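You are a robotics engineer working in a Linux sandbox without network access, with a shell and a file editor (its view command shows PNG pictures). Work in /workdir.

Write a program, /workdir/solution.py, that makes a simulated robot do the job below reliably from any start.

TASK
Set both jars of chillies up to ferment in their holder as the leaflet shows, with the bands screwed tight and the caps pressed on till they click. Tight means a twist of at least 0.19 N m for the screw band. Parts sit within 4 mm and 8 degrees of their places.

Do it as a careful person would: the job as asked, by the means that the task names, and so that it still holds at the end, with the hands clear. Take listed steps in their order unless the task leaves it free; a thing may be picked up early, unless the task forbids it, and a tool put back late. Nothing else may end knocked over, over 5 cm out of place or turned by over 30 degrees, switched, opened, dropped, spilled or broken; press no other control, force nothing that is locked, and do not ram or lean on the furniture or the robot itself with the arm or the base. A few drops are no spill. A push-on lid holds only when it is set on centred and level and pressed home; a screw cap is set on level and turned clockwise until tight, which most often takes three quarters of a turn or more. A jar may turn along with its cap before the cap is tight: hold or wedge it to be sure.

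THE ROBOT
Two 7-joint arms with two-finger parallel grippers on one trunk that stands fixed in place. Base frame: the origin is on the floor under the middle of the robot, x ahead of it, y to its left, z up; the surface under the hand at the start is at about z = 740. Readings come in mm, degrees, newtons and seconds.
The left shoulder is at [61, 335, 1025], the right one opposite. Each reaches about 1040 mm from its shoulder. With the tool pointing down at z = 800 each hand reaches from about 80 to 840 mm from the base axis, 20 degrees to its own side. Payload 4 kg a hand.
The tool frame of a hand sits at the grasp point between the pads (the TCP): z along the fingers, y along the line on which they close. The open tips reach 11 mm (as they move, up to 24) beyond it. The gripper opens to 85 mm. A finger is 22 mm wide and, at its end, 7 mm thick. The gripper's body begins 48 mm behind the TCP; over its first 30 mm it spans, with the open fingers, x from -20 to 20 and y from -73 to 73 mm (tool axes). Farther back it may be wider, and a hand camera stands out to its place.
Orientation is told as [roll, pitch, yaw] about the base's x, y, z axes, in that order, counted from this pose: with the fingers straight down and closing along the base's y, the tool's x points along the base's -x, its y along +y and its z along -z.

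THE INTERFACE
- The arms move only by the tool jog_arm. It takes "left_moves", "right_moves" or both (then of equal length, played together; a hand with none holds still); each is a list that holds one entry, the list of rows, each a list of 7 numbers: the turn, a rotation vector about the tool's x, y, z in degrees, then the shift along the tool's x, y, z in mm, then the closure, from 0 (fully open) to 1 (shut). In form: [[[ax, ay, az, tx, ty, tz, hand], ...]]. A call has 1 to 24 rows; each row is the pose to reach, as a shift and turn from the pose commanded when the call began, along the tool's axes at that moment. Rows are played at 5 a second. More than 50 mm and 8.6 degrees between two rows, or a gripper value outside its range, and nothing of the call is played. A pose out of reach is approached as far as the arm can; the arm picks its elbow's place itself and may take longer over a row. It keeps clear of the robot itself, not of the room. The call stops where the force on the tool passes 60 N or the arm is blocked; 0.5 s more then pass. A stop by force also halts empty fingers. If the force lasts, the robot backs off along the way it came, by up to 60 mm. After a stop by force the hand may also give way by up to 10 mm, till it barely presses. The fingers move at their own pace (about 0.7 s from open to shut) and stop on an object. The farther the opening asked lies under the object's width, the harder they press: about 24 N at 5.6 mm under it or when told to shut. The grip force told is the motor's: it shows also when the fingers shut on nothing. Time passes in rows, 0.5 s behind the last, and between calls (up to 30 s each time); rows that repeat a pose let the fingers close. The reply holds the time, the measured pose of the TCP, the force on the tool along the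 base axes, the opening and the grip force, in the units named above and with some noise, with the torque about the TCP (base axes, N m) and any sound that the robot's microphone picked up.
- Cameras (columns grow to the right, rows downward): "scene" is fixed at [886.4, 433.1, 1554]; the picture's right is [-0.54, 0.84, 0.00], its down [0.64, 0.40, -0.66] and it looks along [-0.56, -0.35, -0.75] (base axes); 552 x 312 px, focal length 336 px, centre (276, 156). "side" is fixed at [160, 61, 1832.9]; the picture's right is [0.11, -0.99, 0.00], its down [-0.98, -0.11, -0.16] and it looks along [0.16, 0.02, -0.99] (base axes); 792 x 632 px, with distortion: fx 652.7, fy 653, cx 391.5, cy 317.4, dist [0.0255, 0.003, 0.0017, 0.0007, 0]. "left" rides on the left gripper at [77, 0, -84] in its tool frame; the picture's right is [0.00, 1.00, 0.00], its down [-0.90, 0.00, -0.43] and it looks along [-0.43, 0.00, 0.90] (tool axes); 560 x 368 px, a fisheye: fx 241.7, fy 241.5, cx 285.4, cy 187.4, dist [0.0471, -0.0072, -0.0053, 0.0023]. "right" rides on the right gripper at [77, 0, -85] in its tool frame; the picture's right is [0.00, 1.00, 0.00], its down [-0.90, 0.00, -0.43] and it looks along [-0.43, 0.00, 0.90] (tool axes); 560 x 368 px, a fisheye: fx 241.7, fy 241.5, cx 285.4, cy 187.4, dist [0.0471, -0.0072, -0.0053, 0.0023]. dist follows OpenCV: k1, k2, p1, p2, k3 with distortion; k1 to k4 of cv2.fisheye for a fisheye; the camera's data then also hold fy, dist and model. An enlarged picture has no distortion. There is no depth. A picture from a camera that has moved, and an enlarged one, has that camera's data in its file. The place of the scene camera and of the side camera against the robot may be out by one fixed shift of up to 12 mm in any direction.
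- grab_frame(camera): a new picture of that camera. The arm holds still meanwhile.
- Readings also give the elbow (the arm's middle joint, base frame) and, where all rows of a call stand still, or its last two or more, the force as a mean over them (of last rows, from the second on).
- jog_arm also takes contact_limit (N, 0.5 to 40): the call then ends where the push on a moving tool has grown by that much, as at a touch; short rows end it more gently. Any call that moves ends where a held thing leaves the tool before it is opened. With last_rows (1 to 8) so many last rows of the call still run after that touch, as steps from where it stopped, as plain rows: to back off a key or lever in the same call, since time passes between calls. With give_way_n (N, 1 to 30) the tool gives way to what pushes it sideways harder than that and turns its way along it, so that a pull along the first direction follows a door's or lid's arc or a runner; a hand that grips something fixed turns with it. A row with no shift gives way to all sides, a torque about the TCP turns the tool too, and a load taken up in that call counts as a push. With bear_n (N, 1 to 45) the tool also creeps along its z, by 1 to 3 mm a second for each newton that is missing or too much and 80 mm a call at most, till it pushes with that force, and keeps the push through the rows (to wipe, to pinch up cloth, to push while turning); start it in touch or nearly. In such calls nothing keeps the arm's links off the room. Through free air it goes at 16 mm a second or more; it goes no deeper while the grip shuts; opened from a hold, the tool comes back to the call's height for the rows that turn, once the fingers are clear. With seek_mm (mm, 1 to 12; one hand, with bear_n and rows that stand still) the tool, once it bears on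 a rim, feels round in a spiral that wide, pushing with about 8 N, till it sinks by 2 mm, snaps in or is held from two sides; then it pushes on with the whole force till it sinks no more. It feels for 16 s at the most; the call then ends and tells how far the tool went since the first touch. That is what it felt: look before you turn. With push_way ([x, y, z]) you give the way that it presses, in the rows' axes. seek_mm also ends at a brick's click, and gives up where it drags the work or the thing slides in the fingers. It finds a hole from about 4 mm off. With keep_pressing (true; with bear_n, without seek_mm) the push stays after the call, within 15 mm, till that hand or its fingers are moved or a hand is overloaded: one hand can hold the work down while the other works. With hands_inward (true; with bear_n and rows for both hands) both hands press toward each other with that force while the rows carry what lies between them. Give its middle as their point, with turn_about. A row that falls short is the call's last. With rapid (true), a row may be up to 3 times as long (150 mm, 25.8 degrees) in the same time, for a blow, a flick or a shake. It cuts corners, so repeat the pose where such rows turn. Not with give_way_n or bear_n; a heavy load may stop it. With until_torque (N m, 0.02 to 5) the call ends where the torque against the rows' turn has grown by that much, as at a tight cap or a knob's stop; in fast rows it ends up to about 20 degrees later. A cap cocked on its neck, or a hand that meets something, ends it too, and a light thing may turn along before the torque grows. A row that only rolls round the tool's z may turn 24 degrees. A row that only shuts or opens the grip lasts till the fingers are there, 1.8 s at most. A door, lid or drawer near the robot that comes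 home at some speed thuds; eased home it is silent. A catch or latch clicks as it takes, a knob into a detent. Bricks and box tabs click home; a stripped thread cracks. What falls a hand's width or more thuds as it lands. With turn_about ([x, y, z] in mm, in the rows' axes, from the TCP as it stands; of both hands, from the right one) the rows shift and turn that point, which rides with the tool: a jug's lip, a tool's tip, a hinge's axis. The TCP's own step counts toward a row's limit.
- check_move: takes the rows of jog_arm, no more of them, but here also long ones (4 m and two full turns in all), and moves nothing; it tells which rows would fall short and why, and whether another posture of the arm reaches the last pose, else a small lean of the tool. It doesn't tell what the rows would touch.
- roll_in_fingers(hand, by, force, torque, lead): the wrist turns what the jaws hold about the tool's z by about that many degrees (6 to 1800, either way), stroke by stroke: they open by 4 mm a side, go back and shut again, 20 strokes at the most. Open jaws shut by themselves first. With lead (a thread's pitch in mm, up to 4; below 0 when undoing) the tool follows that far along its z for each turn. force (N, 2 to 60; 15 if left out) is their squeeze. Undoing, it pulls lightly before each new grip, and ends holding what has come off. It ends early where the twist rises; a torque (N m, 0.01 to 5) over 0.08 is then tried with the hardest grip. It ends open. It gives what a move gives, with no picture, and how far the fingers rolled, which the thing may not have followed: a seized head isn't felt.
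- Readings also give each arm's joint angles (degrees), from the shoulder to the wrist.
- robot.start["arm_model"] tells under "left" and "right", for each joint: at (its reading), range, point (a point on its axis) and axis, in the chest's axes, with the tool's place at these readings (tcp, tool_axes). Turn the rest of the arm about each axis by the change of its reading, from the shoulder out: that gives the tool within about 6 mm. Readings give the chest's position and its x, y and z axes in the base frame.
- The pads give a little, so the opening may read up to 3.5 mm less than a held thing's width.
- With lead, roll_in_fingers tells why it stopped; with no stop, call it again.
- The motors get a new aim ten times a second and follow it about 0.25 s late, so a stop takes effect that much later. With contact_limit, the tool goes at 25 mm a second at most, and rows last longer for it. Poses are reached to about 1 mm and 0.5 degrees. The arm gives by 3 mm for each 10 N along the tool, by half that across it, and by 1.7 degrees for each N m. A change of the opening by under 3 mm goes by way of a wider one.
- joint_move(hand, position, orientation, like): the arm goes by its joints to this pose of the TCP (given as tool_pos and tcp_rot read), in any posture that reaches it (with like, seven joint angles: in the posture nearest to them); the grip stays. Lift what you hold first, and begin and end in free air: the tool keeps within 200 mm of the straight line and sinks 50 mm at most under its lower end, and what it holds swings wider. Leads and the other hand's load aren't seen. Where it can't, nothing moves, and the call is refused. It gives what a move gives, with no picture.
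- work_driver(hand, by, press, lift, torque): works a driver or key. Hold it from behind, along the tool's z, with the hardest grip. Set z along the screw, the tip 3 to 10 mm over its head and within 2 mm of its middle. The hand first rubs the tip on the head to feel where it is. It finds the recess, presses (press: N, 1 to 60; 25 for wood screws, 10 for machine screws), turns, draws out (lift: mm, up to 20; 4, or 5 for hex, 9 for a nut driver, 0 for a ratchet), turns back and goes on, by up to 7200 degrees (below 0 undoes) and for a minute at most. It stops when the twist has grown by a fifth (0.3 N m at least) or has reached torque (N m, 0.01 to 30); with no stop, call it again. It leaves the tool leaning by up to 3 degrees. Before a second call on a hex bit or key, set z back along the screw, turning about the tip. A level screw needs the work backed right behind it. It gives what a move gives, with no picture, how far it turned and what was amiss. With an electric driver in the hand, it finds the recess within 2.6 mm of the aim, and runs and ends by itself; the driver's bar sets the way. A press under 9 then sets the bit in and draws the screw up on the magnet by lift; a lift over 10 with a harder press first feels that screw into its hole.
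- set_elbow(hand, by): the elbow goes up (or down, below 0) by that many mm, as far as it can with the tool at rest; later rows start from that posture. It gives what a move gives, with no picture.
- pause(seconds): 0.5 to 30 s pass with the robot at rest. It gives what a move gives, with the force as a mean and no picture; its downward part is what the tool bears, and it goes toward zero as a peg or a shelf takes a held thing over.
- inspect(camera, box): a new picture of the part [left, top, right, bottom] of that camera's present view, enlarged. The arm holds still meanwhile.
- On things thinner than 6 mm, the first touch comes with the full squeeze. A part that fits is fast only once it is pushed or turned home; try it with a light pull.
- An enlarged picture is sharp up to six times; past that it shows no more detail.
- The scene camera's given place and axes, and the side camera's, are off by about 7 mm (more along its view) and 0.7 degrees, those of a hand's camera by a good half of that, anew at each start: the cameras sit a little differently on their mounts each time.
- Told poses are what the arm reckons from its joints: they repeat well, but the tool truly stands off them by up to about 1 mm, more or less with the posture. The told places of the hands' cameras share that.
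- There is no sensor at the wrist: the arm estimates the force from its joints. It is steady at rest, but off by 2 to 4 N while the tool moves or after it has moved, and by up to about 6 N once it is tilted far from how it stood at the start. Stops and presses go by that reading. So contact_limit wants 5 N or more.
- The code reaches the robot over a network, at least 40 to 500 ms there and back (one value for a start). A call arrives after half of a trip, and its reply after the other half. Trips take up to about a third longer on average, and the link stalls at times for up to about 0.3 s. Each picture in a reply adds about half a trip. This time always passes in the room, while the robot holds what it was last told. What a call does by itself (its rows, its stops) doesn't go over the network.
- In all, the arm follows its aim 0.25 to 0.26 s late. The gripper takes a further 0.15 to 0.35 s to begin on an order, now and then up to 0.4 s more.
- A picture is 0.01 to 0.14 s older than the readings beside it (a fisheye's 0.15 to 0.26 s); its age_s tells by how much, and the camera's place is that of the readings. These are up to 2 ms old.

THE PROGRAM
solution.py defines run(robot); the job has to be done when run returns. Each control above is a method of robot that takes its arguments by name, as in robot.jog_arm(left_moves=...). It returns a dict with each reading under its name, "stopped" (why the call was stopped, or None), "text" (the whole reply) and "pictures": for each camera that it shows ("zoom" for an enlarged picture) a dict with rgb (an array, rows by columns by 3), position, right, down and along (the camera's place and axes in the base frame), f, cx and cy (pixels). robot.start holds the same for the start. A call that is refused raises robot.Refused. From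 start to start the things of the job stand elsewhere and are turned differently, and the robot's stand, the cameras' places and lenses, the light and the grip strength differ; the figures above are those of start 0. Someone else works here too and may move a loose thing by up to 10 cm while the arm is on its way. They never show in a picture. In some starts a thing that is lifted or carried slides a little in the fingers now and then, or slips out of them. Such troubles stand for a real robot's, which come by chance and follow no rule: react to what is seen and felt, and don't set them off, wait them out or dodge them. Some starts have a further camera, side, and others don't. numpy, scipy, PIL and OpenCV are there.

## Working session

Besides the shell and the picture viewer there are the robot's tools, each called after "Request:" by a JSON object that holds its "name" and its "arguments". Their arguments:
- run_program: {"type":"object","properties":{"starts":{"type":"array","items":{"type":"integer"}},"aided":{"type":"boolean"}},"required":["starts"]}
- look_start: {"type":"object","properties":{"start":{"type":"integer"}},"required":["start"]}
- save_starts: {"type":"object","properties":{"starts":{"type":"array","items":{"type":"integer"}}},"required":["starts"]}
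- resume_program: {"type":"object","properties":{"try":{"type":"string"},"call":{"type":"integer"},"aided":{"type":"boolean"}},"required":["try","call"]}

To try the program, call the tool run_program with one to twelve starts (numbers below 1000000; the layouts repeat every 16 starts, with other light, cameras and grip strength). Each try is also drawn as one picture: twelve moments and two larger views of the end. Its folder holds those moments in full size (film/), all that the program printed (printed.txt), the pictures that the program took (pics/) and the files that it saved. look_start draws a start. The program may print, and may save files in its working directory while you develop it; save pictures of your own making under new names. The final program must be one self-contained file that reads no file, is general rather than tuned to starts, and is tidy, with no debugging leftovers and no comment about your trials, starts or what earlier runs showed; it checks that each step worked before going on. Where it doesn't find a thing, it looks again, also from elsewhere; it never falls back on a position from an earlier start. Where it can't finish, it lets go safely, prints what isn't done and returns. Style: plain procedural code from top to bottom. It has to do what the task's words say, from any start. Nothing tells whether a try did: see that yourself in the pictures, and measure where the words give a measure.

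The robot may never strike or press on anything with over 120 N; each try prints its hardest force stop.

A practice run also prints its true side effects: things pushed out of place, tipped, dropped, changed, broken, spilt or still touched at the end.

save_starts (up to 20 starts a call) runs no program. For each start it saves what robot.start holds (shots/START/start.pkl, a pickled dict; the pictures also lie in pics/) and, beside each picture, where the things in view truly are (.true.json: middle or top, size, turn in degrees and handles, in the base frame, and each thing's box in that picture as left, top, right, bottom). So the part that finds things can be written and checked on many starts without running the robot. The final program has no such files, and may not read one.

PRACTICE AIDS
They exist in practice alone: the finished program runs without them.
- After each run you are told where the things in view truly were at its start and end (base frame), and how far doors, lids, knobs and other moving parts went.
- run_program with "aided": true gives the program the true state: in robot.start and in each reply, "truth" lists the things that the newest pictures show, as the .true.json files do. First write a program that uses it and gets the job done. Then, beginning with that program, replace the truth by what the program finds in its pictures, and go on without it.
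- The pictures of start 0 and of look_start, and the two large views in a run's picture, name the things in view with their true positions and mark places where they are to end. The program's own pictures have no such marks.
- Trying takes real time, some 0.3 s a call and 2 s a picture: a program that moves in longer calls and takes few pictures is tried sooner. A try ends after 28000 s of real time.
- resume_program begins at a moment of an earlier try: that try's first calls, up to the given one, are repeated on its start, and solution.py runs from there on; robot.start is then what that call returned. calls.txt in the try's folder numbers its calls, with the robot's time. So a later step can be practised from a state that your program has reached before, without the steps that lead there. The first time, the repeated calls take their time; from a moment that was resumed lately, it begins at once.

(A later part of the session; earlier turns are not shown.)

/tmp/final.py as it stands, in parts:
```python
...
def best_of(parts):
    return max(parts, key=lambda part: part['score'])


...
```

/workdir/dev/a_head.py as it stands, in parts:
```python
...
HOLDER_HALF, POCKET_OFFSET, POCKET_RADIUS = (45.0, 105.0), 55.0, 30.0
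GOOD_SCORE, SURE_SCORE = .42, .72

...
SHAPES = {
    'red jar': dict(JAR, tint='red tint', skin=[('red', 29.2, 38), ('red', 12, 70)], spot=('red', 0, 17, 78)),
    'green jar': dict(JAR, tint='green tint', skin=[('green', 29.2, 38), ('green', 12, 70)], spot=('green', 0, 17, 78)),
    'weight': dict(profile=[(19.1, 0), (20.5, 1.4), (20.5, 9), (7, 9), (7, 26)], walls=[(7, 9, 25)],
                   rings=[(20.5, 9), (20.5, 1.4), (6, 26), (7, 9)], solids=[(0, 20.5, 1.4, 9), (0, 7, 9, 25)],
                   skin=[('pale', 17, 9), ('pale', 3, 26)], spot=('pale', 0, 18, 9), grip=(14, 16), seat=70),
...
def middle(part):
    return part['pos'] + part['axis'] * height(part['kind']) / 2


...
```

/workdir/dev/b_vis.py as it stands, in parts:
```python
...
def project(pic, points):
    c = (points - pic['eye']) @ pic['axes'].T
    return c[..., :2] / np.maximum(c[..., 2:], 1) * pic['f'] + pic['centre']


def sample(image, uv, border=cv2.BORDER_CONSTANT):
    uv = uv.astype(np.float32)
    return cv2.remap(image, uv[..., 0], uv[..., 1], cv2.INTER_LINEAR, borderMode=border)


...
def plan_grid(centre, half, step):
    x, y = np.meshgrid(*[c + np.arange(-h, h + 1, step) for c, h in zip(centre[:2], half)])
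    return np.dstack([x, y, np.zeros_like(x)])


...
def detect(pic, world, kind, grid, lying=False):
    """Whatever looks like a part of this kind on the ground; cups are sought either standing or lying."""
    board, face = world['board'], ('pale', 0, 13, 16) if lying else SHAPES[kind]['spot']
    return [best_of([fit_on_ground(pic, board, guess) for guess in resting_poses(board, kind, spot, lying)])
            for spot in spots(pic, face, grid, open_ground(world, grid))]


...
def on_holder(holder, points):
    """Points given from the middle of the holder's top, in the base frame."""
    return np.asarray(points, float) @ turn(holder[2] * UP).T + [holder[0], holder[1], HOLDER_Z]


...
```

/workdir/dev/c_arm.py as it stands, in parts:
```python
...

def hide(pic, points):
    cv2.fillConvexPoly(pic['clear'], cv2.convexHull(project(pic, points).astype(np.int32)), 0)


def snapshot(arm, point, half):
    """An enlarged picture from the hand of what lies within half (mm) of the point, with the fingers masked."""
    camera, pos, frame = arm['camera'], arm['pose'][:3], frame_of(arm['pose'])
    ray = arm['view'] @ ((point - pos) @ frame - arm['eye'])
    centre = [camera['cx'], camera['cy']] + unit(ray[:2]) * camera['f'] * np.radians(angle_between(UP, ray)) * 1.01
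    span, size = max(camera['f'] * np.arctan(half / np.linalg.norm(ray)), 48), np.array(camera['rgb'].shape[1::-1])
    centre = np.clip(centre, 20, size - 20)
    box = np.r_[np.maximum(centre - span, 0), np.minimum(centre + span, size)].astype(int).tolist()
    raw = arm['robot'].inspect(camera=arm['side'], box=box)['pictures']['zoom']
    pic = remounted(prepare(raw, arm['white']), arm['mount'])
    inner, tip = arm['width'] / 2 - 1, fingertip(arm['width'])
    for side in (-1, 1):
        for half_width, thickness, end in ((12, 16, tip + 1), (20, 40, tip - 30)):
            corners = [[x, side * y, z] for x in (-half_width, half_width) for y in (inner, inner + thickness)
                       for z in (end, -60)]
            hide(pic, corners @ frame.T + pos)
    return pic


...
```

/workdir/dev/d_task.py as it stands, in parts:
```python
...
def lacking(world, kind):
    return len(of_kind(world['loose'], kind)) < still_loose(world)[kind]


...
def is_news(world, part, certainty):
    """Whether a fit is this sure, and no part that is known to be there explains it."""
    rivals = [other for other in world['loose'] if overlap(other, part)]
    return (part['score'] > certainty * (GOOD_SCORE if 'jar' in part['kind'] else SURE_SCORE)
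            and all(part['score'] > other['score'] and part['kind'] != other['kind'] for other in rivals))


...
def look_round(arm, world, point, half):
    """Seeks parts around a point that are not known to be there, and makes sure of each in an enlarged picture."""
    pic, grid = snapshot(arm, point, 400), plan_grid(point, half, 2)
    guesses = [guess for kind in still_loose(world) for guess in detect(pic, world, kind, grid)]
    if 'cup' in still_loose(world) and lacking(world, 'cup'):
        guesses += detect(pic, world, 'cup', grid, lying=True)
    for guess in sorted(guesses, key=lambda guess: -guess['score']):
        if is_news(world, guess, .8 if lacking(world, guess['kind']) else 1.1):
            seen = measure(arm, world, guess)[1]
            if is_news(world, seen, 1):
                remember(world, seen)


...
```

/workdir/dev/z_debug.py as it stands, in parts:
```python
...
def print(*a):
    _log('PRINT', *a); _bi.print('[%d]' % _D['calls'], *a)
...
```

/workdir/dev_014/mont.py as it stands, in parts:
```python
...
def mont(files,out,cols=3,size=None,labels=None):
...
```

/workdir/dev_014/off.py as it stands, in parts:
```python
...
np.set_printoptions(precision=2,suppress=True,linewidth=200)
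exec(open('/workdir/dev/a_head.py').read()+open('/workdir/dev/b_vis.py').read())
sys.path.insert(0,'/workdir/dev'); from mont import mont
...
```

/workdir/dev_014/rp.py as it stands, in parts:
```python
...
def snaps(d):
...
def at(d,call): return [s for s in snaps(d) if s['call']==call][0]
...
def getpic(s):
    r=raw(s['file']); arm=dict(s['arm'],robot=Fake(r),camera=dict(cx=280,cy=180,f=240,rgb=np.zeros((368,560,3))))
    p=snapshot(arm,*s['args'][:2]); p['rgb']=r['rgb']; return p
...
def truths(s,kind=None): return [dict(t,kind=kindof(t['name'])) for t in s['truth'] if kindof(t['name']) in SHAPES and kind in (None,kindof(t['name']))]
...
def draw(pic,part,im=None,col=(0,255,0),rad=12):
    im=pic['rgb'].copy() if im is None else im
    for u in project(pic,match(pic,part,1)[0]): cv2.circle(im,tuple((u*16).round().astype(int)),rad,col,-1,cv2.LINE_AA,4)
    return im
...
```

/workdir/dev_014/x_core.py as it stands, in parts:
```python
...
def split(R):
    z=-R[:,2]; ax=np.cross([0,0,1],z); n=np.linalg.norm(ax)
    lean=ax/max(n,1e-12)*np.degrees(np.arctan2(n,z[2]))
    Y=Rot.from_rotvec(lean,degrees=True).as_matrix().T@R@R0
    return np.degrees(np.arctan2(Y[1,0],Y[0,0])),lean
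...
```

Request:
{"name": "run_program", "arguments": {"starts": [99,102,103,106,107,108,111,0], "aided": true}}

```text
start 99: the program ran to its end; ended at 132 s after 75 calls; force stops 0; side effects: none; picture: runs/015_start99/film.png
truly, at the start (base frame, mm): red chilli jar middle [657.0, 445.0, 795.0], turned 171.0 degrees; pickling weight middle [603.0, 349.0, 763.0], turned -76.0 degrees; grommet lid middle [472.0, 525.0, 762.0], turned 118.0 degrees; airlock cup middle [439.0, 447.0, 783.0], turned 167.0 degrees; airlock bell middle [290.0, 208.0, 758.0], turned 63.0 degrees; green chilli jar middle [592.0, -24.0, 800.0], turned -105.0 degrees; pickling weight middle [530.0, -228.0, 760.0], turned 43.0 degrees; grommet lid middle [373.0, -63.0, 762.0], turned 156.0 degrees; airlock cup middle [548.0, 318.0, 783.0], turned -170.0 degrees; airlock bell middle [529.0, -25.0, 768.0], turned 80.0 degrees; screw band middle [421.0, 357.0, 758.0], turned -16.0 degrees; airlock cap middle [355.0, 442.0, 756.0], turned 38.0 degrees; screw band middle [397.0, -203.0, 758.0], turned -23.0 degrees; airlock cap middle [638.0, -147.0, 753.0], turned -111.0 degrees; jar holder middle [520.0, 160.0, 765.0], turned -90.0 degrees; blue prep board middle [470.0, 160.0, 753.0], turned -90.0 degrees
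truly, at the end (base frame, mm): red chilli jar middle [657.0, 445.0, 795.0], turned 171.0 degrees; pickling weight middle [603.0, 349.0, 763.0], turned -76.0 degrees; grommet lid middle [472.0, 525.0, 762.0], turned 118.0 degrees; airlock cup middle [439.0, 447.0, 783.0], turned 167.0 degrees; airlock bell middle [290.0, 208.0, 758.0], turned 63.0 degrees; green chilli jar middle [592.0, -24.0, 800.0], turned -105.0 degrees; pickling weight middle [530.0, -228.0, 760.0], turned 43.0 degrees; grommet lid middle [373.0, -63.0, 762.0], turned 156.0 degrees; airlock cup middle [548.0, 318.0, 783.0], turned -170.0 degrees; airlock bell middle [529.0, -25.0, 768.0], turned 80.0 degrees; screw band middle [421.0, 357.0, 758.0], turned -16.0 degrees; airlock cap middle [355.0, 442.0, 756.0], turned 38.0 degrees; screw band middle [397.0, -203.0, 758.0], turned -23.0 degrees; airlock cap middle [638.0, -147.0, 753.0], turned -111.0 degrees; jar holder middle [520.0, 160.0, 765.0], turned -90.0 degrees; blue prep board middle [470.0, 160.0, 753.0], turned -90.0 degrees

start 102: the program ran to its end; ended at 110 s after 68 calls; force stops 0; side effects: none; picture: runs/015_start102/film.png
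truly, at the start (base frame, mm): red chilli jar middle [521.0, 257.0, 800.0], turned -14.0 degrees; pickling weight middle [411.0, 221.0, 763.0], turned -140.0 degrees; grommet lid middle [281.0, 305.0, 762.0], turned 13.0 degrees; airlock cup middle [516.0, -116.0, 783.0], turned 40.0 degrees; airlock bell middle [577.0, 93.0, 768.0], turned 97.0 degrees; green chilli jar middle [366.0, 26.0, 800.0], turned -168.0 degrees; pickling weight middle [253.0, -48.0, 761.0], turned 8.0 degrees; grommet lid middle [361.0, 110.0, 762.0], turned -44.0 degrees; airlock cup middle [391.0, -40.0, 783.0], turned 80.0 degrees; airlock bell middle [574.0, -242.0, 768.0], turned -89.0 degrees; screw band middle [432.0, 379.0, 758.0], turned -84.0 degrees; airlock cap middle [511.0, 435.0, 756.0], turned 86.0 degrees; screw band middle [448.0, -270.0, 758.0], turned -55.0 degrees; airlock cap middle [332.0, -76.0, 756.0], turned 24.0 degrees; jar holder middle [470.0, 60.0, 765.0], turned -90.0 degrees; brown drumette middle [570.0, -388.0, 758.0], turned -176.0 degrees
truly, at the end (base frame, mm): red chilli jar middle [521.0, 257.0, 800.0], turned -14.0 degrees; pickling weight middle [411.0, 221.0, 763.0], turned -140.0 degrees; grommet lid middle [281.0, 305.0, 762.0], turned 13.0 degrees; airlock cup middle [516.0, -116.0, 783.0], turned 40.0 degrees; airlock bell middle [577.0, 93.0, 768.0], turned 97.0 degrees; green chilli jar middle [366.0, 26.0, 800.0], turned -168.0 degrees; pickling weight middle [253.0, -48.0, 761.0], turned 8.0 degrees; grommet lid middle [361.0, 110.0, 762.0], turned -44.0 degrees; airlock cup middle [391.0, -40.0, 783.0], turned 80.0 degrees; airlock bell middle [574.0, -242.0, 768.0], turned -89.0 degrees; screw band middle [432.0, 379.0, 758.0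], turned -84.0 degrees; airlock cap middle [511.0, 435.0, 756.0], turned 86.0 degrees; screw band middle [448.0, -270.0, 758.0], turned -55.0 degrees; airlock cap middle [332.0, -76.0, 756.0], turned 24.0 degrees; yellow drumette middle [570.0, -449.0, 759.0], turned -2.0 degrees; brown drumette middle [570.0, -388.0, 758.0], turned -176.0 degrees

start 103: the program ran to its end; ended at 117 s after 81 calls; force stops 0; side effects: none; picture: runs/015_start103/film.png
truly, at the start (base frame, mm): red chilli jar middle [286.0, 260.0, 795.0], turned 72.0 degrees; pickling weight middle [386.0, 132.0, 763.0], turned 163.0 degrees; grommet lid middle [523.0, 336.0, 762.0], turned 1.0 degrees; airlock cup middle [616.0, 45.0, 783.0], turned -19.0 degrees; airlock bell middle [328.0, -148.0, 768.0], turned -27.0 degrees; green chilli jar middle [546.0, -395.0, 800.0], turned -146.0 degrees; pickling weight middle [429.0, -74.0, 763.0], turned -9.0 degrees; grommet lid middle [574.0, -282.0, 762.0], turned 162.0 degrees; airlock cup middle [313.0, 69.0, 783.0], turned -57.0 degrees; airlock bell middle [312.0, -272.0, 768.0], turned 12.0 degrees; screw band middle [560.0, 243.0, 758.0], turned 116.0 degrees; airlock cap middle [419.0, 287.0, 756.0], turned -154.0 degrees; screw band middle [391.0, -260.0, 758.0], turned -78.0 degrees; airlock cap middle [318.0, -335.0, 756.0], turned -70.0 degrees; jar holder middle [520.0, -40.0, 765.0], turned -90.0 degrees; blue prep board middle [470.0, -40.0, 753.0], turned -90.0 degrees
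truly, at the end (base frame, mm): red chilli jar middle [286.0, 260.0, 795.0], turned 72.0 degrees; pickling weight middle [386.0, 132.0, 763.0], turned 163.0 degrees; grommet lid middle [523.0, 336.0, 762.0], turned 1.0 degrees; airlock cup middle [616.0, 45.0, 783.0], turned -19.0 degrees; airlock bell middle [328.0, -148.0, 768.0], turned -27.0 degrees; green chilli jar middle [546.0, -395.0, 800.0], turned -146.0 degrees; pickling weight middle [429.0, -74.0, 763.0], turned -9.0 degrees; grommet lid middle [574.0, -282.0, 762.0], turned 162.0 degrees; airlock cup middle [313.0, 69.0, 783.0], turned -57.0 degrees; airlock bell middle [312.0, -272.0, 768.0], turned 12.0 degrees; screw band middle [560.0, 243.0, 758.0], turned 116.0 degrees; airlock cap middle [419.0, 287.0, 756.0], turned -154.0 degrees; screw band middle [391.0, -260.0, 758.0], turned -78.0 degrees; airlock cap middle [318.0, -335.0, 756.0], turned -70.0 degrees; brown drumette middle [620.0, -488.0, 758.0], turned -176.0 degrees; yellow drumette middle [620.0, -549.0, 759.0], turned -2.0 degrees

start 106: the program ran to its end; ended at 112 s after 72 calls; force stops 0; side effects: none; picture: runs/015_start106/film.png
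truly, at the start (base frame, mm): red chilli jar middle [580.0, 232.0, 800.0], turned -23.0 degrees; pickling weight middle [663.0, 298.0, 753.0], turned 152.0 degrees; grommet lid middle [419.0, 376.0, 762.0], turned 166.0 degrees; airlock cup middle [303.0, -220.0, 773.0], turned 73.0 degrees; airlock bell middle [490.0, 415.0, 750.0], turned -178.0 degrees; green chilli jar middle [474.0, -368.0, 800.0], turned -18.0 degrees; pickling weight middle [610.0, 62.0, 763.0], turned -42.0 degrees; grommet lid middle [412.0, 26.0, 762.0], turned -95.0 degrees; airlock cup middle [281.0, -143.0, 773.0], turned -180.0 degrees; airlock bell middle [438.0, -211.0, 768.0], turned -171.0 degrees; screw band middle [474.0, 238.0, 758.0], turned -132.0 degrees; airlock cap middle [333.0, 345.0, 756.0], turned 103.0 degrees; screw band middle [381.0, -306.0, 758.0], turned -140.0 degrees; airlock cap middle [299.0, -85.0, 753.0], turned 115.0 degrees; jar holder middle [520.0, 10.0, 765.0], turned -90.0 degrees; blue prep board middle [470.0, 10.0, 753.0], turned -90.0 degrees
truly, at the end (base frame, mm): red chilli jar middle [580.0, 232.0, 800.0], turned -23.0 degrees; pickling weight middle [663.0, 298.0, 753.0], turned 152.0 degrees; grommet lid middle [419.0, 376.0, 762.0], turned 166.0 degrees; airlock cup middle [303.0, -220.0, 773.0], turned 73.0 degrees; airlock bell middle [490.0, 415.0, 750.0], turned -178.0 degrees; green chilli jar middle [474.0, -368.0, 800.0], turned -18.0 degrees; pickling weight middle [610.0, 62.0, 763.0], turned -42.0 degrees; grommet lid middle [412.0, 26.0, 762.0], turned -95.0 degrees; airlock cup middle [281.0, -143.0, 773.0], turned -180.0 degrees; airlock bell middle [438.0, -211.0, 768.0], turned -171.0 degrees; screw band middle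 [474.0, 238.0, 758.0], turned -132.0 degrees; airlock cap middle [333.0, 345.0, 756.0], turned 103.0 degrees; screw band middle [381.0, -306.0, 758.0], turned -140.0 degrees; airlock cap middle [299.0, -85.0, 753.0], turned 115.0 degrees; brown drumette middle [620.0, -438.0, 758.0], turned -176.0 degrees; yellow drumette middle [620.0, -499.0, 759.0], turned -2.0 degrees

start 107: the program ran to its end; ended at 194 s after 98 calls; force stops 0; side effects: none; picture: runs/015_start107/film.png
truly, at the start (base frame, mm): red chilli jar middle [641.0, 248.0, 800.0], turned -136.0 degrees; pickling weight middle [714.0, 334.0, 753.0], turned -62.0 degrees; grommet lid middle [398.0, 368.0, 762.0], turned -63.0 degrees; airlock cup middle [380.0, 113.0, 783.0], turned 47.0 degrees; airlock bell middle [598.0, 424.0, 768.0], turned 156.0 degrees; green chilli jar middle [594.0, -100.0, 800.0], turned 61.0 degrees; pickling weight middle [595.0, -182.0, 763.0], turned -15.0 degrees; grommet lid middle [466.0, 145.0, 762.0], turned -166.0 degrees; airlock cup middle [393.0, 222.0, 783.0], turned -123.0 degrees; airlock bell middle [337.0, -26.0, 750.0], turned 92.0 degrees; screw band middle [540.0, 270.0, 758.0], turned -170.0 degrees; airlock cap middle [528.0, 398.0, 756.0], turned -128.0 degrees; screw band middle [505.0, -280.0, 758.0], turned -69.0 degrees; airlock cap middle [512.0, -205.0, 756.0], turned 7.0 degrees; jar holder middle [570.0, 60.0, 765.0], turned -90.0 degrees; blue prep board middle [520.0, 60.0, 753.0], turned -90.0 degrees
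truly, at the end (base frame, mm): red chilli jar middle [641.0, 248.0, 800.0], turned -136.0 degrees; pickling weight middle [714.0, 334.0, 753.0], turned -62.0 degrees; grommet lid middle [398.0, 368.0, 762.0], turned -63.0 degrees; airlock cup middle [380.0, 113.0, 783.0], turned 47.0 degrees; airlock bell middle [598.0, 424.0, 768.0], turned 156.0 degrees; green chilli jar middle [594.0, -100.0, 800.0], turned 61.0 degrees; pickling weight middle [595.0, -182.0, 763.0], turned -15.0 degrees; grommet lid middle [466.0, 145.0, 762.0], turned -166.0 degrees; airlock cup middle [393.0, 222.0, 783.0], turned -123.0 degrees; airlock bell middle [337.0, -26.0, 750.0], turned 92.0 degrees; screw band middle [540.0, 270.0, 758.0], turned -170.0 degrees; airlock cap middle [528.0, 398.0, 756.0], turned -128.0 degrees; screw band middle [505.0, -280.0, 758.0], turned -69.0 degrees; airlock cap middle [512.0, -205.0, 756.0], turned 7.0 degrees; jar holder middle [570.0, 60.0, 765.0], turned -90.0 degrees; blue prep board middle [520.0, 60.0, 753.0], turned -90.0 degrees

start 108: the program ran to its end; ended at 124 s after 81 calls; force stops 0; side effects: none; picture: runs/015_start108/film.png
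truly, at the start (base frame, mm): red chilli jar middle [595.0, 183.0, 800.0], turned 75.0 degrees; pickling weight middle [571.0, 398.0, 761.0], turned -56.0 degrees; grommet lid middle [431.0, 257.0, 762.0], turned -68.0 degrees; airlock cup middle [372.0, 111.0, 783.0], turned 64.0 degrees; airlock bell middle [364.0, 329.0, 768.0], turned -70.0 degrees; green chilli jar middle [532.0, -163.0, 800.0], turned -136.0 degrees; pickling weight middle [662.0, -352.0, 763.0], turned 61.0 degrees; grommet lid middle [344.0, -134.0, 757.0], turned -135.0 degrees; airlock cup middle [486.0, 15.0, 766.0], turned -95.0 degrees; airlock bell middle [494.0, -341.0, 768.0], turned -169.0 degrees; screw band middle [511.0, 219.0, 758.0], turned 105.0 degrees; airlock cap middle [653.0, 372.0, 756.0], turned 152.0 degrees; screw band middle [563.0, -354.0, 758.0], turned 72.0 degrees; airlock cap middle [374.0, -246.0, 756.0], turned 150.0 degrees; jar holder middle [570.0, 10.0, 765.0], turned -90.0 degrees; blue prep board middle [520.0, 10.0, 753.0], turned -90.0 degrees
truly, at the end (base frame, mm): red chilli jar middle [595.0, 183.0, 800.0], turned 75.0 degrees; pickling weight middle [571.0, 398.0, 761.0], turned -56.0 degrees; grommet lid middle [431.0, 257.0, 762.0], turned -68.0 degrees; airlock cup middle [372.0, 111.0, 783.0], turned 64.0 degrees; airlock bell middle [364.0, 329.0, 768.0], turned -70.0 degrees; green chilli jar middle [532.0, -163.0, 800.0], turned -136.0 degrees; pickling weight middle [662.0, -352.0, 763.0], turned 61.0 degrees; grommet lid middle [344.0, -134.0, 757.0], turned -135.0 degrees; airlock cup middle [486.0, 15.0, 766.0], turned -95.0 degrees; airlock bell middle [494.0, -341.0, 768.0], turned -169.0 degrees; screw band middle [511.0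, 219.0, 758.0], turned 105.0 degrees; airlock cap middle [653.0, 372.0, 756.0], turned 152.0 degrees; screw band middle [563.0, -354.0, 758.0], turned 72.0 degrees; airlock cap middle [374.0, -246.0, 756.0], turned 150.0 degrees; brown drumette middle [670.0, -438.0, 758.0], turned -176.0 degrees; yellow drumette middle [670.0, -499.0, 759.0], turned -2.0 degrees

start 111: the program ran to its end; ended at 114 s after 77 calls; force stops 0; side effects: none; picture: runs/015_start111/film.png
truly, at the start (base frame, mm): red chilli jar middle [429.0, 246.0, 800.0], turned 136.0 degrees; pickling weight middle [409.0, 414.0, 763.0], turned 77.0 degrees; grommet lid middle [467.0, 22.0, 762.0], turned -45.0 degrees; airlock cup middle [622.0, -36.0, 783.0], turned -147.0 degrees; airlock bell middle [670.0, 285.0, 768.0], turned -5.0 degrees; green chilli jar middle [541.0, -249.0, 800.0], turned 94.0 degrees; pickling weight middle [559.0, -135.0, 763.0], turned -157.0 degrees; grommet lid middle [351.0, 102.0, 759.0], turned 94.0 degrees; airlock cup middle [457.0, 105.0, 783.0], turned -132.0 degrees; airlock bell middle [328.0, -115.0, 758.0], turned 27.0 degrees; screw band middle [710.0, 418.0, 748.0], turned 7.0 degrees; airlock cap middle [518.0, 373.0, 756.0], turned -106.0 degrees; screw band middle [372.0, -200.0, 758.0], turned -14.0 degrees; airlock cap middle [362.0, -28.0, 756.0], turned 80.0 degrees; jar holder middle [570.0, 110.0, 765.0], turned -90.0 degrees; blue prep board middle [520.0, 110.0, 753.0], turned -90.0 degrees
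truly, at the end (base frame, mm): red chilli jar middle [429.0, 246.0, 800.0], turned 136.0 degrees; pickling weight middle [409.0, 414.0, 763.0], turned 77.0 degrees; grommet lid middle [467.0, 22.0, 762.0], turned -45.0 degrees; airlock cup middle [622.0, -36.0, 783.0], turned -147.0 degrees; airlock bell middle [670.0, 285.0, 768.0], turned -5.0 degrees; green chilli jar middle [541.0, -249.0, 800.0], turned 94.0 degrees; pickling weight middle [559.0, -135.0, 763.0], turned -157.0 degrees; grommet lid middle [351.0, 102.0, 759.0], turned 94.0 degrees; airlock cup middle [457.0, 105.0, 783.0], turned -132.0 degrees; airlock bell middle [328.0, -115.0, 758.0], turned 27.0 degrees; screw band middle [710.0, 418.0, 748.0], turned 7.0 degrees; airlock cap middle [518.0, 373.0, 756.0], turned -106.0 degrees; screw band middle [372.0, -200.0, 758.0], turned -14.0 degrees; airlock cap middle [362.0, -28.0, 756.0], turned 80.0 degrees; brown drumette middle [670.0, -338.0, 758.0], turned -176.0 degrees; yellow drumette middle [670.0, -399.0, 759.0], turned -2.0 degrees

start 0: the program ran to its end; ended at 114 s after 82 calls; force stops 0; side effects: none; picture: runs/015_start0/film.png
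truly, at the start (base frame, mm): red chilli jar middle [574.0, 419.0, 800.0], turned -80.0 degrees; pickling weight middle [516.0, 245.0, 763.0], turned -114.0 degrees; grommet lid middle [392.0, 280.0, 762.0], turned 71.0 degrees; airlock cup middle [296.0, 355.0, 783.0], turned 150.0 degrees; airlock bell middle [302.0, -46.0, 768.0], turned 36.0 degrees; green chilli jar middle [547.0, -173.0, 800.0], turned -94.0 degrees; pickling weight middle [242.0, -85.0, 758.0], turned -125.0 degrees; grommet lid middle [302.0, -276.0, 762.0], turned -58.0 degrees; airlock cup middle [291.0, 38.0, 783.0], turned 103.0 degrees; airlock bell middle [238.0, -145.0, 750.0], turned 89.0 degrees; screw band middle [292.0, 249.0, 758.0], turned -12.0 degrees; airlock cap middle [275.0, 174.0, 756.0], turned 75.0 degrees; screw band middle [341.0, -168.0, 758.0], turned 38.0 degrees; airlock cap middle [564.0, -264.0, 756.0], turned -38.0 degrees; jar holder middle [470.0, 60.0, 765.0], turned -90.0 degrees; blue prep board middle [420.0, 60.0, 753.0], turned -90.0 degrees
truly, at the end (base frame, mm): red chilli jar middle [574.0, 419.0, 800.0], turned -80.0 degrees; pickling weight middle [516.0, 245.0, 763.0], turned -114.0 degrees; grommet lid middle [392.0, 280.0, 762.0], turned 71.0 degrees; airlock cup middle [296.0, 355.0, 783.0], turned 150.0 degrees; airlock bell middle [302.0, -46.0, 768.0], turned 36.0 degrees; green chilli jar middle [547.0, -173.0, 800.0], turned -94.0 degrees; pickling weight middle [242.0, -85.0, 758.0], turned -125.0 degrees; grommet lid middle [302.0, -276.0, 762.0], turned -58.0 degrees; airlock cup middle [291.0, 38.0, 783.0], turned 103.0 degrees; airlock bell middle [238.0, -145.0, 750.0], turned 89.0 degrees; screw band middle [292.0, 249.0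, 758.0], turned -12.0 degrees; airlock cap middle [275.0, 174.0, 756.0], turned 75.0 degrees; screw band middle [341.0, -168.0, 758.0], turned 38.0 degrees; airlock cap middle [564.0, -264.0, 756.0], turned -38.0 degrees; brown drumette middle [570.0, -388.0, 758.0], turned -176.0 degrees; yellow drumette middle [570.0, -449.0, 759.0], turned -2.0 degrees
```

```bash
cd /workdir; cat > /tmp/an5.py <<'E'
import re,glob,numpy as np,collections
T=collections.defaultdict(list);F=collections.defaultdict(list)
for f in sorted(glob.glob('runs/015_start*/log.txt')):
    L=open(f).read().split('\n')
    for l in L:
        m=re.search(r'MEAS (.*?) ([\d.]+) tilt (\d+) -> e ([\d.]+) c ([\d.]+) .*?\[(.*?)\] tilt ([\d.]+) score ([-\d.]+)(?: \| err \[(.*?)\])?',l)
        if m:
            k=m[1]+(' L' if float(m[7])>60 else ''); err=np.linalg.norm(np.array(m[9].split(),float)) if m[9] else 999
            (T if err<8 else F)[k].append((float(m[8]),float(m[2]),round(err,1),f[14:17],l[:4]))
    print(f,[l[14:].strip() for l in L if ' loose' in l], [l for l in L if 'PRINT' in l])
for k in sorted(set(T)|set(F)):
    print(k,'TRUE',len(T[k]),sorted(T[k])[:3],'maxerr',max([t[2] for t in T[k]]+[0])); print('      FALSE',len(F[k]),sorted(F[k])[::-1][:4])
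E
python3 /tmp/an5.py; for r in runs/015_start*; do echo $r; tail -16 $r/log.txt | grep "score" | grep -v MEAS | awk '{print}' | sed 's/  */ /g' | python3 -c "
import sys,re,numpy as np
n=0
for l in sys.stdin:
    n+=1; m=re.search(r'tilt ([\d.]+) score.*err \[(.*?)\] tilt (\d+)',l)
    if not m or np.linalg.norm(np.array(m[2].split(),float))>4 or abs(float(m[1])-float(m[3]))>6: print('   ',l.strip())
print('   n',n)"; done
```

```text
runs/015_start0/log.txt ['loose 8 of 14 cpu 6.0', 'loose 8 of 14 cpu 7.1', 'loose 12 of 14 cpu 3.1', 'loose 13 of 14 cpu 1.8', 'loose 13 of 14 cpu 1.3', 'loose 13 of 14 cpu 0.9', 'loose 14 of 14 cpu 1.3'] []
runs/015_start102/log.txt ['loose 8 of 14 cpu 8.8', 'loose 9 of 14 cpu 3.2', 'loose 12 of 14 cpu 1.3', 'loose 14 of 14 cpu 1.1'] []
runs/015_start103/log.txt ['loose 7 of 14 cpu 4.3', 'loose 7 of 14 cpu 8.1', 'loose 12 of 14 cpu 4.2', 'loose 13 of 14 cpu 1.1', 'loose 13 of 14 cpu 0.8', 'loose 13 of 14 cpu 0.7', 'loose 14 of 14 cpu 1.2'] []
runs/015_start106/log.txt ['loose 6 of 14 cpu 3.0', 'loose 7 of 14 cpu 3.5', 'loose 10 of 14 cpu 1.1', 'loose 13 of 14 cpu 1.8', 'loose 13 of 14 cpu 1.2', 'loose 13 of 14 cpu 1.3', 'loose 14 of 14 cpu 1.4'] []
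runs/015_start107/log.txt ['loose 4 of 14 cpu 6.3', 'loose 5 of 14 cpu 6.5', 'loose 11 of 14 cpu 2.9', 'loose 12 of 14 cpu 0.9', 'loose 12 of 14 cpu 0.8', 'loose 12 of 14 cpu 1.0', 'loose 13 of 14 cpu 1.3', 'loose 13 of 14 cpu 1.6', 'loose 13 of 14 cpu 0.8', 'loose 14 of 14 cpu 0.9'] []
runs/015_start108/log.txt ['loose 3 of 14 cpu 5.2', 'loose 6 of 14 cpu 6.2', 'loose 10 of 14 cpu 4.5', 'loose 13 of 14 cpu 1.4', 'loose 13 of 14 cpu 1.2', 'loose 13 of 14 cpu 0.8', 'loose 14 of 14 cpu 1.4'] []
runs/015_start111/log.txt ['loose 9 of 14 cpu 4.6', 'loose 9 of 14 cpu 2.3', 'loose 13 of 14 cpu 1.7', 'loose 13 of 14 cpu 0.8', 'loose 13 of 14 cpu 1.8', 'loose 13 of 14 cpu 0.9', 'loose 14 of 14 cpu 1.3'] []
runs/015_start99/log.txt ['loose 5 of 14 cpu 4.9', 'loose 7 of 14 cpu 6.5', 'loose 12 of 14 cpu 6.2', 'loose 13 of 14 cpu 2.6', 'loose 13 of 14 cpu 2.4', 'loose 14 of 14 cpu 2.6'] []
band TRUE 16 [(0.86, 0.91, np.float64(2.5), '108', '  52'), (0.87, 0.94, np.float64(1.6), '102', '  43'), (0.9, 0.97, np.float64(2.4), '106', '  43')] maxerr 3.7
      FALSE 0 []
bell TRUE 13 [(0.83, 0.97, np.float64(1.0), '111', '  44'), (0.85, 0.73, np.float64(0.5), '103', '  46'), (0.85, 0.86, np.float64(3.2), '108', '  65')] maxerr 3.2
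      FALSE 0 []
bell L TRUE 14 [(0.35, 0.77, np.float64(5.4), '107', '  56'), (0.64, 0.79, np.float64(6.7), '107', '  92'), (0.64, 0.92, np.float64(3.2), '107', '  91')] maxerr 6.7
      FALSE 0 []
cap TRUE 16 [(0.93, 0.88, np.float64(1.6), '102', '  44'), (0.93, 0.97, np.float64(1.5), '99/', '  41'), (0.94, 0.93, np.float64(1.6), '111', '  64')] maxerr 5.4
      FALSE 21 [(0.57, 0.83, np.float64(357.1), '99/', '  72'), (0.57, 0.82, np.float64(202.7), '107', '  80'), (0.56, 0.91, np.float64(281.6), '107', '  95'), (0.56, 0.82, np.float64(422.8), '0/l', '  76')]
cup TRUE 18 [(0.89, 0.92, np.float64(4.4), '103', '  65'), (0.91, 0.75, np.float64(3.5), '103', '  45'), (0.94, 0.61, np.float64(1.3), '0/l', '  52')] maxerr 4.4
      FALSE 2 [(0.61, 0.69, np.float64(190.1), '108', '  44'), (0.44, 0.62, np.float64(296.9), '107', '  51')]
cup L TRUE 0 [] maxerr 0
      FALSE 29 [(0.74, 0.63, np.float64(116.2), '108', '  45'), (0.7, 0.59, np.float64(204.8), '0/l', '  53'), (0.7, 0.59, np.float64(77.0), '99/', '  46'), (0.61, 0.59, np.float64(140.5), '107', '  52')]
green jar TRUE 9 [(0.42, 0.55, np.float64(3.1), '106', '  53'), (0.74, 0.52, np.float64(2.4), '102', '  52'), (0.77, 0.65, np.float64(1.0), '107', '  61')] maxerr 3.1
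      FALSE 0 []
lid TRUE 16 [(0.86, 0.88, np.float64(2.5), '102', '  45'), (0.87, 0.99, np.float64(0.4), '102', '  61'), (0.91, 0.89, np.float64(1.0), '107', '  42')] maxerr 3.2
      FALSE 1 [(0.41, 0.6, np.float64(312.7), '103', '  68')]
red jar TRUE 8 [(0.62, 0.61, np.float64(2.5), '99/', '  65'), (0.67, 0.45, np.float64(1.9), '107', '  74'), (0.82, 0.64, np.float64(3.1), '108', '  73')] maxerr 3.1
      FALSE 0 []
weight TRUE 17 [(0.77, 0.87, np.float64(3.2), '0/l', '  68'), (0.81, 0.89, np.float64(4.5), '106', '  59'), (0.82, 0.91, np.float64(2.2), '107', '  71')] maxerr 4.5
      FALSE 28 [(0.44, 0.78, np.float64(161.6), '111', '  54'), (0.44, 0.64, np.float64(121.3), '111', '  57'), (0.43, 0.62, np.float64(221.9), '108', '  46'), (0.42, 0.63, np.float64(274.3), '111', '  50')]
runs/015_start0
    82 112.7 cup [291.6 355. 748.8] tilt 0.7 score 0.97 | err [-4. -0.1 -1.2] tilt 0 yaw 150.0
    82 112.7 bell [ 218. -144.9 754. ] tilt 99.2 score 0.74 | err [-2.3 0. 1.1] tilt 89 yaw 89.0
   n 14
runs/015_start102
   n 14
runs/015_start103
    81 115.4 cup [311.3 66.8 746.4] tilt 0.5 score 0.89 | err [-1.5 -2. -3.6] tilt 0 yaw -57.0
   n 14
runs/015_start106
    72 110.0 cap [328.5 342.2 751.1] tilt 0.5 score 0.99 | err [-4.5 -2.7 1.1] tilt 0 yaw 103.0
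    72 110.0 weight [658.9 299.8 739.9] tilt 0.2 score 0.81 | err [-4.1 1.8 -0.1] tilt 0 yaw 152.0
    72 110.0 bell [489.2 395.7 751.1] tilt 83.4 score 0.78 | err [-2.6 -1.5 3.1] tilt 89 yaw -178.0
   n 14
runs/015_start107
   n 14
runs/015_start108
    81 122.0 cup [592.2 104.8 765.7] tilt 90.7 score 0.74 | err [73.2 90.2 -0.7] tilt 90 yaw -95.0
   n 14
runs/015_start111
   n 14
runs/015_start99
   n 14
```

```bash
cd /workdir; grep "CLOSE cup\|CLOSE bell" runs/01[34]_start*/log.txt | grep "tilt \(8\|9\)[0-9]" | cut -c1-150; grep -h "MEAS bell" runs/015_start{107,0,106}/log.txt | cut -c1-150; python3 -c "
exec(open('/workdir/dev/rp.py').read())
ims=[]
for i,(r,c) in enumerate([('015_start108',45),('015_start0',53),('015_start99',46),('015_start107',56),('015_start107',91),('015_start107',92),('015_start106',59),('015_start106',53)]):
    s=at(r,c); cv2.imwrite('/tmp/v%d.png'%i,cv2.imread(s['file']))
mont(['/tmp/v%d.png'%i for i in range(8)],'/tmp/m.png',4,320,list('abcdefgh'))"
```

```text
runs/013_start0/log.txt: 387  700.5   CLOSE bell [ 217.9 -142.8  751.7] tilt 94.0 score 0.69 | err [-2.2  1.4  0.5] tilt 89 yaw 89.0 cpu 0.4
runs/013_start0/log.txt: 397  718.4   CLOSE bell [ 218.8 -142.7  748.5] tilt 89.7 score 0.87 | err [-1.2  2.  -1.5] tilt 89 yaw 89.0 cpu 0.4
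runs/013_start0/log.txt: 401  721.3   CLOSE bell [ 217.6 -142.8  750.3] tilt 92.1 score 0.75 | err [-2.4  2.  -0.3] tilt 89 yaw 89.0 cpu 0.4
runs/014_start107/log.txt: 376  802.5   CLOSE bell [317.2 -27.1 751.4] tilt 93.8 score 0.74 | err [-1.9  0.1  0.2] tilt 89 yaw 92.0 cpu 0.4
runs/014_start107/log.txt: 385  821.0   CLOSE bell [317.4 -26.8 749.7] tilt 93.5 score 0.84 | err [-1.6  0.1 -1.4] tilt 89 yaw 92.0 cpu 0.5
runs/014_start108/log.txt: 325  555.2   CLOSE cup [454.4  17.6 770.3] tilt 96.4 score 0.90 | err [ 1.  -0.5  0.6] tilt 90 yaw -95.0 cpu 1.3
  45   90.9   MEAS bell 0.71 tilt 1 -> e 0.75 c 0.91 bell [318.9 -26.8 750.9] tilt 89.8 score 0.68 | err [-0.1 -0.1  0.9] tilt 89 yaw 92.0
  49   90.9   MEAS bell 0.63 tilt 90 -> e 0.77 c 0.89 bell [318.9 -26.7 750.6] tilt 89.8 score 0.70 | err [-0.1 -0.1  0.7] tilt 89 yaw 92.0
  56  110.5   MEAS bell 0.77 tilt 89 -> e 0.51 c 0.51 bell [321.8 -30.4 750.5] tilt 92.9 score 0.35 | err [ 2.7 -4.6 -0.5] tilt 89 yaw 92.0
  77  142.1   MEAS bell 0.97 tilt 2 -> e 0.95 c 1.00 bell [597.2 424.2 749.2] tilt 0.2 score 0.95 | err [-0.9  0.2 -0.8] tilt 0 yaw 156.0
  83  155.3   MEAS bell 0.87 tilt 90 -> e 0.81 c 0.82 bell [318.6 -28.2 749.8] tilt 90.2 score 0.71 | err [-0.4 -1.2 -0.3] tilt 89 yaw 92.0
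  88  167.4   MEAS bell 0.77 tilt 95 -> e 0.76 c 0.87 bell [319.3 -31.  754.1] tilt 93.2 score 0.68 | err [ 0.2 -3.7  3.1] tilt 89 yaw 92.0
  91  173.9   MEAS bell 0.92 tilt 92 -> e 0.78 c 0.77 bell [316.3 -25.7 749.3] tilt 92.1 score 0.64 | err [-2.7  1.  -1.4] tilt 89 yaw 92.0
  92  173.9   MEAS bell 0.79 tilt 1 -> e 0.67 c 1.00 bell [336.9 -50.6 750.8] tilt 90.4 score 0.64 | err [-0.8 -6.6  0.7] tilt 89 yaw 92.0
  98  191.9   MEAS bell 0.81 tilt 95 -> e 0.83 c 1.00 bell [318.5 -25.6 753.8] tilt 92.0 score 0.80 | err [-0.5  0.9  3.1] tilt 89 yaw 92.0
  44   63.9   MEAS bell 0.93 tilt 89 -> e 0.75 c 0.83 bell [ 219.9 -145.5  751. ] tilt 89.6 score 0.65 | err [-0.1 -0.6  1.2] tilt 89 yaw 89.0
  45   63.9   MEAS bell 0.93 tilt 89 -> e 0.79 c 0.84 bell [ 219.8 -145.5  751. ] tilt 89.7 score 0.69 | err [-0.2 -0.6  1.1] tilt 89 yaw 89.0
  48   63.9   MEAS bell 0.75 tilt 1 -> e 0.86 c 1.00 bell [301.5 -46.7 749.5] tilt 0.2 score 0.86 | err [-0.4 -0.7 -0.5] tilt 0 yaw 36.0
  56   73.0   MEAS bell 0.80 tilt 91 -> e 0.76 c 0.87 bell [ 218.4 -144.7  750.9] tilt 92.8 score 0.68 | err [-1.6  0.2  0. ] tilt 89 yaw 89.0
  59   73.0   MEAS bell 0.61 tilt 1 -> e 0.77 c 0.89 bell [ 218.4 -144.6  750.8] tilt 92.7 score 0.70 | err [-1.6  0.2 -0. ] tilt 89 yaw 89.0
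  82  112.7   MEAS bell 0.87 tilt 96 -> e 0.78 c 1.00 bell [ 218.  -144.9  754. ] tilt 99.2 score 0.74 | err [-2.3  0.   1.1] tilt 89 yaw 89.0
  41   70.6   MEAS bell 0.98 tilt 1 -> e 0.89 c 1.00 bell [ 436.4 -211.   749.6] tilt 0.3 score 0.89 | err [-1.5  0.  -0.4] tilt 0 yaw -171.0
  63   89.2   MEAS bell 0.95 tilt 91 -> e 0.81 c 1.00 bell [489.2 395.7 751.1] tilt 83.4 score 0.78 | err [-2.6 -1.5  3.1] tilt 89 yaw -178.0
```

View /tmp/m.png

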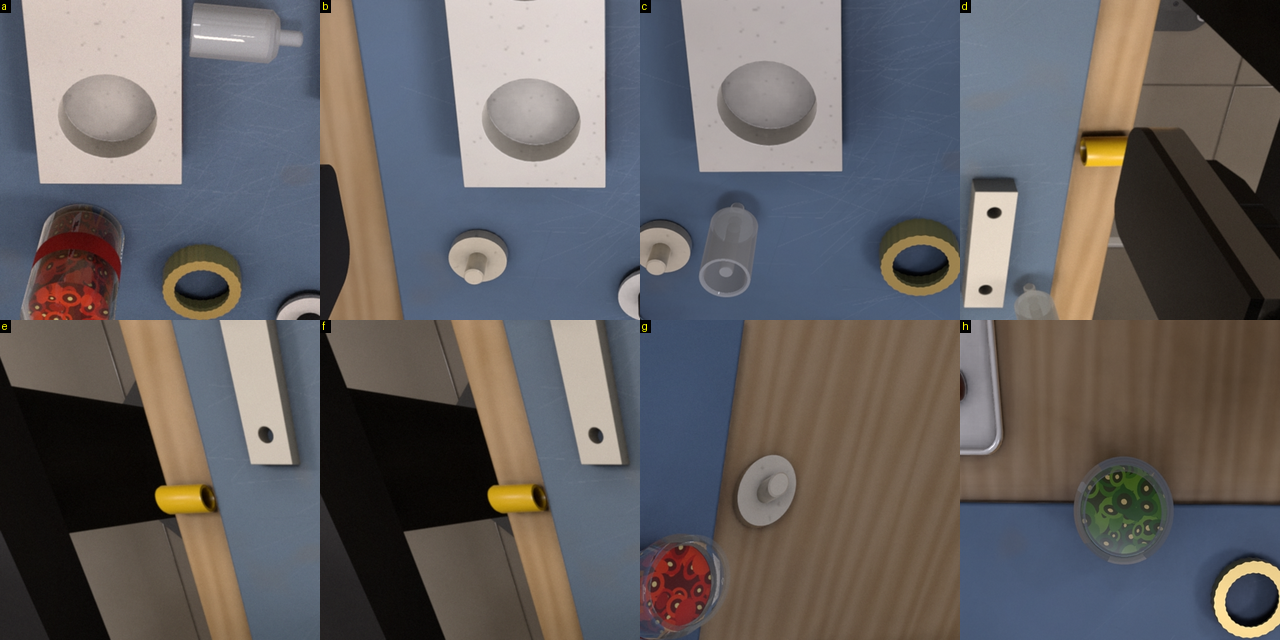

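```bash
cd /workdir; cat > dev/ed.py <<'E'
def sub(f,a,b):
    s=open(f).read(); assert s.count(a)==1,(f,a,s.count(a)); open(f,'w').write(s.replace(a,b))
def between(f,a,b,new):
    s=open(f).read(); i=s.index(a); j=s.index(b,i); open(f,'w').write(s[:i]+new+s[j:])
V='/workdir/dev/b_vis.py'; A='/workdir/dev/c_arm.py'; T='/workdir/dev/d_task.py'; H='/workdir/dev/a_head.py'; Z='/workdir/dev/z_debug.py'
E
python3 - <<'E'
exec(open('/workdir/dev/ed.py').read())
sub(H,"GOOD_SCORE, SURE_SCORE = .42, .72","""# Scores of a fit: what will do for a part that is expected there, and what makes sure of one that is not.
GOOD_SCORE = .42
SURE_SCORES = {'red jar': .42, 'green jar': .42, 'weight': .68, 'lid': .7, 'band': .68, 'cup': .76, 'bell': .58, 'cap': .72}""")
sub(T,"certainty * (GOOD_SCORE if 'jar' in part['kind'] else SURE_SCORE)","certainty * SURE_SCORES[part['kind']]")
sub(T,".8 if lacking(world, guess['kind']) else 1.1",".8 if lacking(world, guess['kind']) else 1.15")
between(A,"def hide(","def snapshot","")
sub(V,"def sample(",'''def hide(pic, points):
    """Masks what these points cover in the picture."""
    cv2.fillConvexPoly(pic['clear'], cv2.convexHull(project(pic, points).astype(np.int32)), 0)


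def sample(''')
sub(V,"""    board, face = world['board'], ('pale', 0, 13, 16) if lying else SHAPES[kind]['spot']
""","""    board, face = world['board'], SHAPES[kind]['spot']
    if lying:
        pic, face = dict(pic, clear=pic['clear'].copy()), ('pale', 0, 13, 16)
        hide(pic, on_holder(world['holder'], plan_grid((0, 0), np.add(HOLDER_HALF, 3), 6).reshape(-1, 3)))
""")
E
cat > /tmp/t1.py <<'E'
exec(open('/workdir/dev/rp.py').read())
for run in ['015_start108','015_start0','015_start99']:
  for s in snaps(run):
    if s['by']=='look_round' or (s['by']=='measure' and (run[9:],s['call']) in (('108',45),('0',53),('99',46))):
        pic=getpic(s); grid=plan_grid(s['args'][0],(320,230),2) if s['by']=='look_round' else plan_grid(s['args'][0],(45,45),1.5)
        f=detect(pic,s['world'],'cup',grid,True)
        print(run,s['call'],s['by'],[(middle(p).round()[:2].tolist(),round(p['score'],2)) for p in f if p['score']>.58])
E
python3 /tmp/t1.py | sed 's/np.float64//g'
```

```text
015_start108 40 look_round [([542.0, -143.0], (0.69)), ([503.0, 13.0], (0.8))]
015_start108 45 measure []
015_start108 51 look_round [([708.0, -430.0], (0.74)), ([354.0, -138.0], (0.65)), ([342.0, -148.0], (0.59)), ([671.0, -417.0], (0.59)), ([530.0, -109.0], (0.72)), ([657.0, -367.0], (0.71)), ([658.0, -371.0], (0.69)), ([554.0, -113.0], (0.67))]
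015_start108 62 look_round [([238.0, -81.0], (0.69)), ([337.0, 78.0], (0.64)), ([501.0, 12.0], (0.74))]
015_start108 70 look_round [([302.0, 343.0], (0.61))]
015_start108 75 look_round [([295.0, 255.0], (0.66)), ([744.0, 217.0], (0.65))]
015_start108 77 look_round [([416.0, 54.0], (0.61))]
015_start108 80 look_round [([622.0, -475.0], (0.62)), ([712.0, -431.0], (0.6)), ([668.0, -417.0], (0.7)), ([305.0, -242.0], (0.62)), ([680.0, -365.0], (0.64))]
015_start0 39 look_round [([276.0, 60.0], (0.61)), ([232.0, -105.0], (0.6))]
015_start0 53 measure []
015_start0 55 look_round [([612.0, -379.0], (0.64)), ([220.0, -68.0], (0.62)), ([571.0, -367.0], (0.59))]
015_start0 64 look_round [([218.0, -8.0], (0.61)), ([215.0, 283.0], (0.68)), ([217.0, 309.0], (0.78)), ([277.0, 12.0], (0.72)), ([318.0, 15.0], (0.71))]
015_start0 70 look_round [([655.0, 192.0], (0.76)), ([217.0, 417.0], (0.64)), ([216.0, 445.0], (0.6)), ([259.0, 326.0], (0.6))]
015_start0 75 look_round [([204.0, 263.0], (0.79))]
015_start0 78 look_round [([283.0, 368.0], (0.76)), ([244.0, 419.0], (0.74))]
015_start0 81 look_round [([520.0, -438.0], (0.82)), ([610.0, -378.0], (0.63)), ([619.0, -178.0], (0.64)), ([560.0, -365.0], (0.71)), ([534.0, -366.0], (0.7)), ([609.0, -149.0], (0.64))]
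015_start99 39 look_round []
015_start99 46 measure []
015_start99 48 look_round [([659.0, -276.0], (0.71)), ([551.0, -234.0], (0.64)), ([614.0, -264.0], (0.66))]
015_start99 58 look_round [([570.0, 323.0], (0.64)), ([371.0, 117.0], (0.61))]
015_start99 67 look_round [([558.0, 294.0], (0.67)), ([616.0, 345.0], (0.65))]
015_start99 71 look_round [([464.0, 525.0], (0.64))]
015_start99 74 look_round [([426.0, 470.0], (0.68)), ([561.0, 337.0], (0.63)), ([611.0, 359.0], (0.6)), ([257.0, 403.0], (0.59)), ([244.0, 322.0], (0.69))]
```

```bash
cd /workdir; grep -h "MEAS cup" runs/015_start108/log.txt | cut -c1-150; cat > /tmp/t2.py <<'E'
exec(open('/workdir/dev/rp.py').read())
ims=[]
for run in ['015_start108','014_start108','013_start12']:
  for s in snaps(run):
    t=[t for t in truths(s,'cup') if t['tilt']>60 and t['centre'][2]<780]
    if s['by'] in('measure','look_closely') and s['args'][1]<100 and t and np.linalg.norm(np.array(t[0]['centre'])-s['args'][0])<75:
        pic=getpic(s); grid=plan_grid(t[0]['centre'],(45,45),1.5)
        f=detect(pic,s['world'],'cup',grid,True)
        print(run,s['call'],s['by'],[(middle(p).round().tolist(),p['axis'].round(1).tolist(),round(p['score'],2)) for p in f if p['score']>.5])
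        if f: cv2.imwrite('/tmp/v%d.png'%len(ims),draw(pic,best_of(f))[:,:,::-1]); ims.append('/tmp/v%d.png'%len(ims))
mont(ims,'/tmp/m.png',3,420,[str(i) for i in range(len(ims))])
E
python3 /tmp/t2.py | sed 's/np.float64//g'
```

```text
  44   72.2   MEAS cup 0.69 tilt 92 -> e 0.64 c 0.90 cup [ 532.5 -167.9  750.4] tilt 1.4 score 0.61 | err [  47.2 -183.3   17.4] tilt 90 yaw -95.0
  45   72.2   MEAS cup 0.63 tilt 91 -> e 0.77 c 1.00 cup [592.2 104.8 765.7] tilt 90.7 score 0.74 | err [73.2 90.2 -0.7] tilt 90 yaw -95.0
  49   72.2   MEAS cup 0.58 tilt 93 -> e 0.46 c 1.00 cup [ 535.4 -170.8  765.9] tilt 88.2 score 0.43 | err [  50.4 -152.8    1. ] tilt 90 yaw -95.0
  54   81.2   MEAS cup 0.74 tilt 90 -> e 0.60 c 1.00 cup [ 708.4 -470.6  756.4] tilt 91.8 score 0.57 | err [ 222.9 -452.6  -10.6] tilt 90 yaw -95.0
  58   81.2   MEAS cup 0.59 tilt 87 -> e 0.60 c 0.97 cup [ 672.8 -421.8  755.8] tilt 94.0 score 0.50 | err [ 153.9 -437.1  -12.5] tilt 90 yaw -95.0
  66   93.8   MEAS cup 0.69 tilt 88 -> e 0.37 c 0.60 cup [237.8 -42.5 756.2] tilt 86.1 score 0.26 | err [-132.7 -186.4  -24.6] tilt 0 yaw 64.0
  67   93.8   MEAS cup 0.64 tilt 87 -> e 0.97 c 1.00 cup [368.2 109.7 748.9] tilt 0.7 score 0.97 | err [-3.5 -1.1 -1.1] tilt 0 yaw 64.0
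015_start108 48 measure [([504.0, 13.0, 767.0], [-1.0, 0.1, 0.0], (0.79)), ([487.0, 12.0, 765.0], [1.0, -0.1, -0.1], (0.6))]
014_start108 325 look_closely [([484.0, 15.0, 767.0], [1.0, -0.1, 0.1], (0.73)), ([506.0, 13.0, 767.0], [-1.0, 0.1, 0.0], (0.67))]
```

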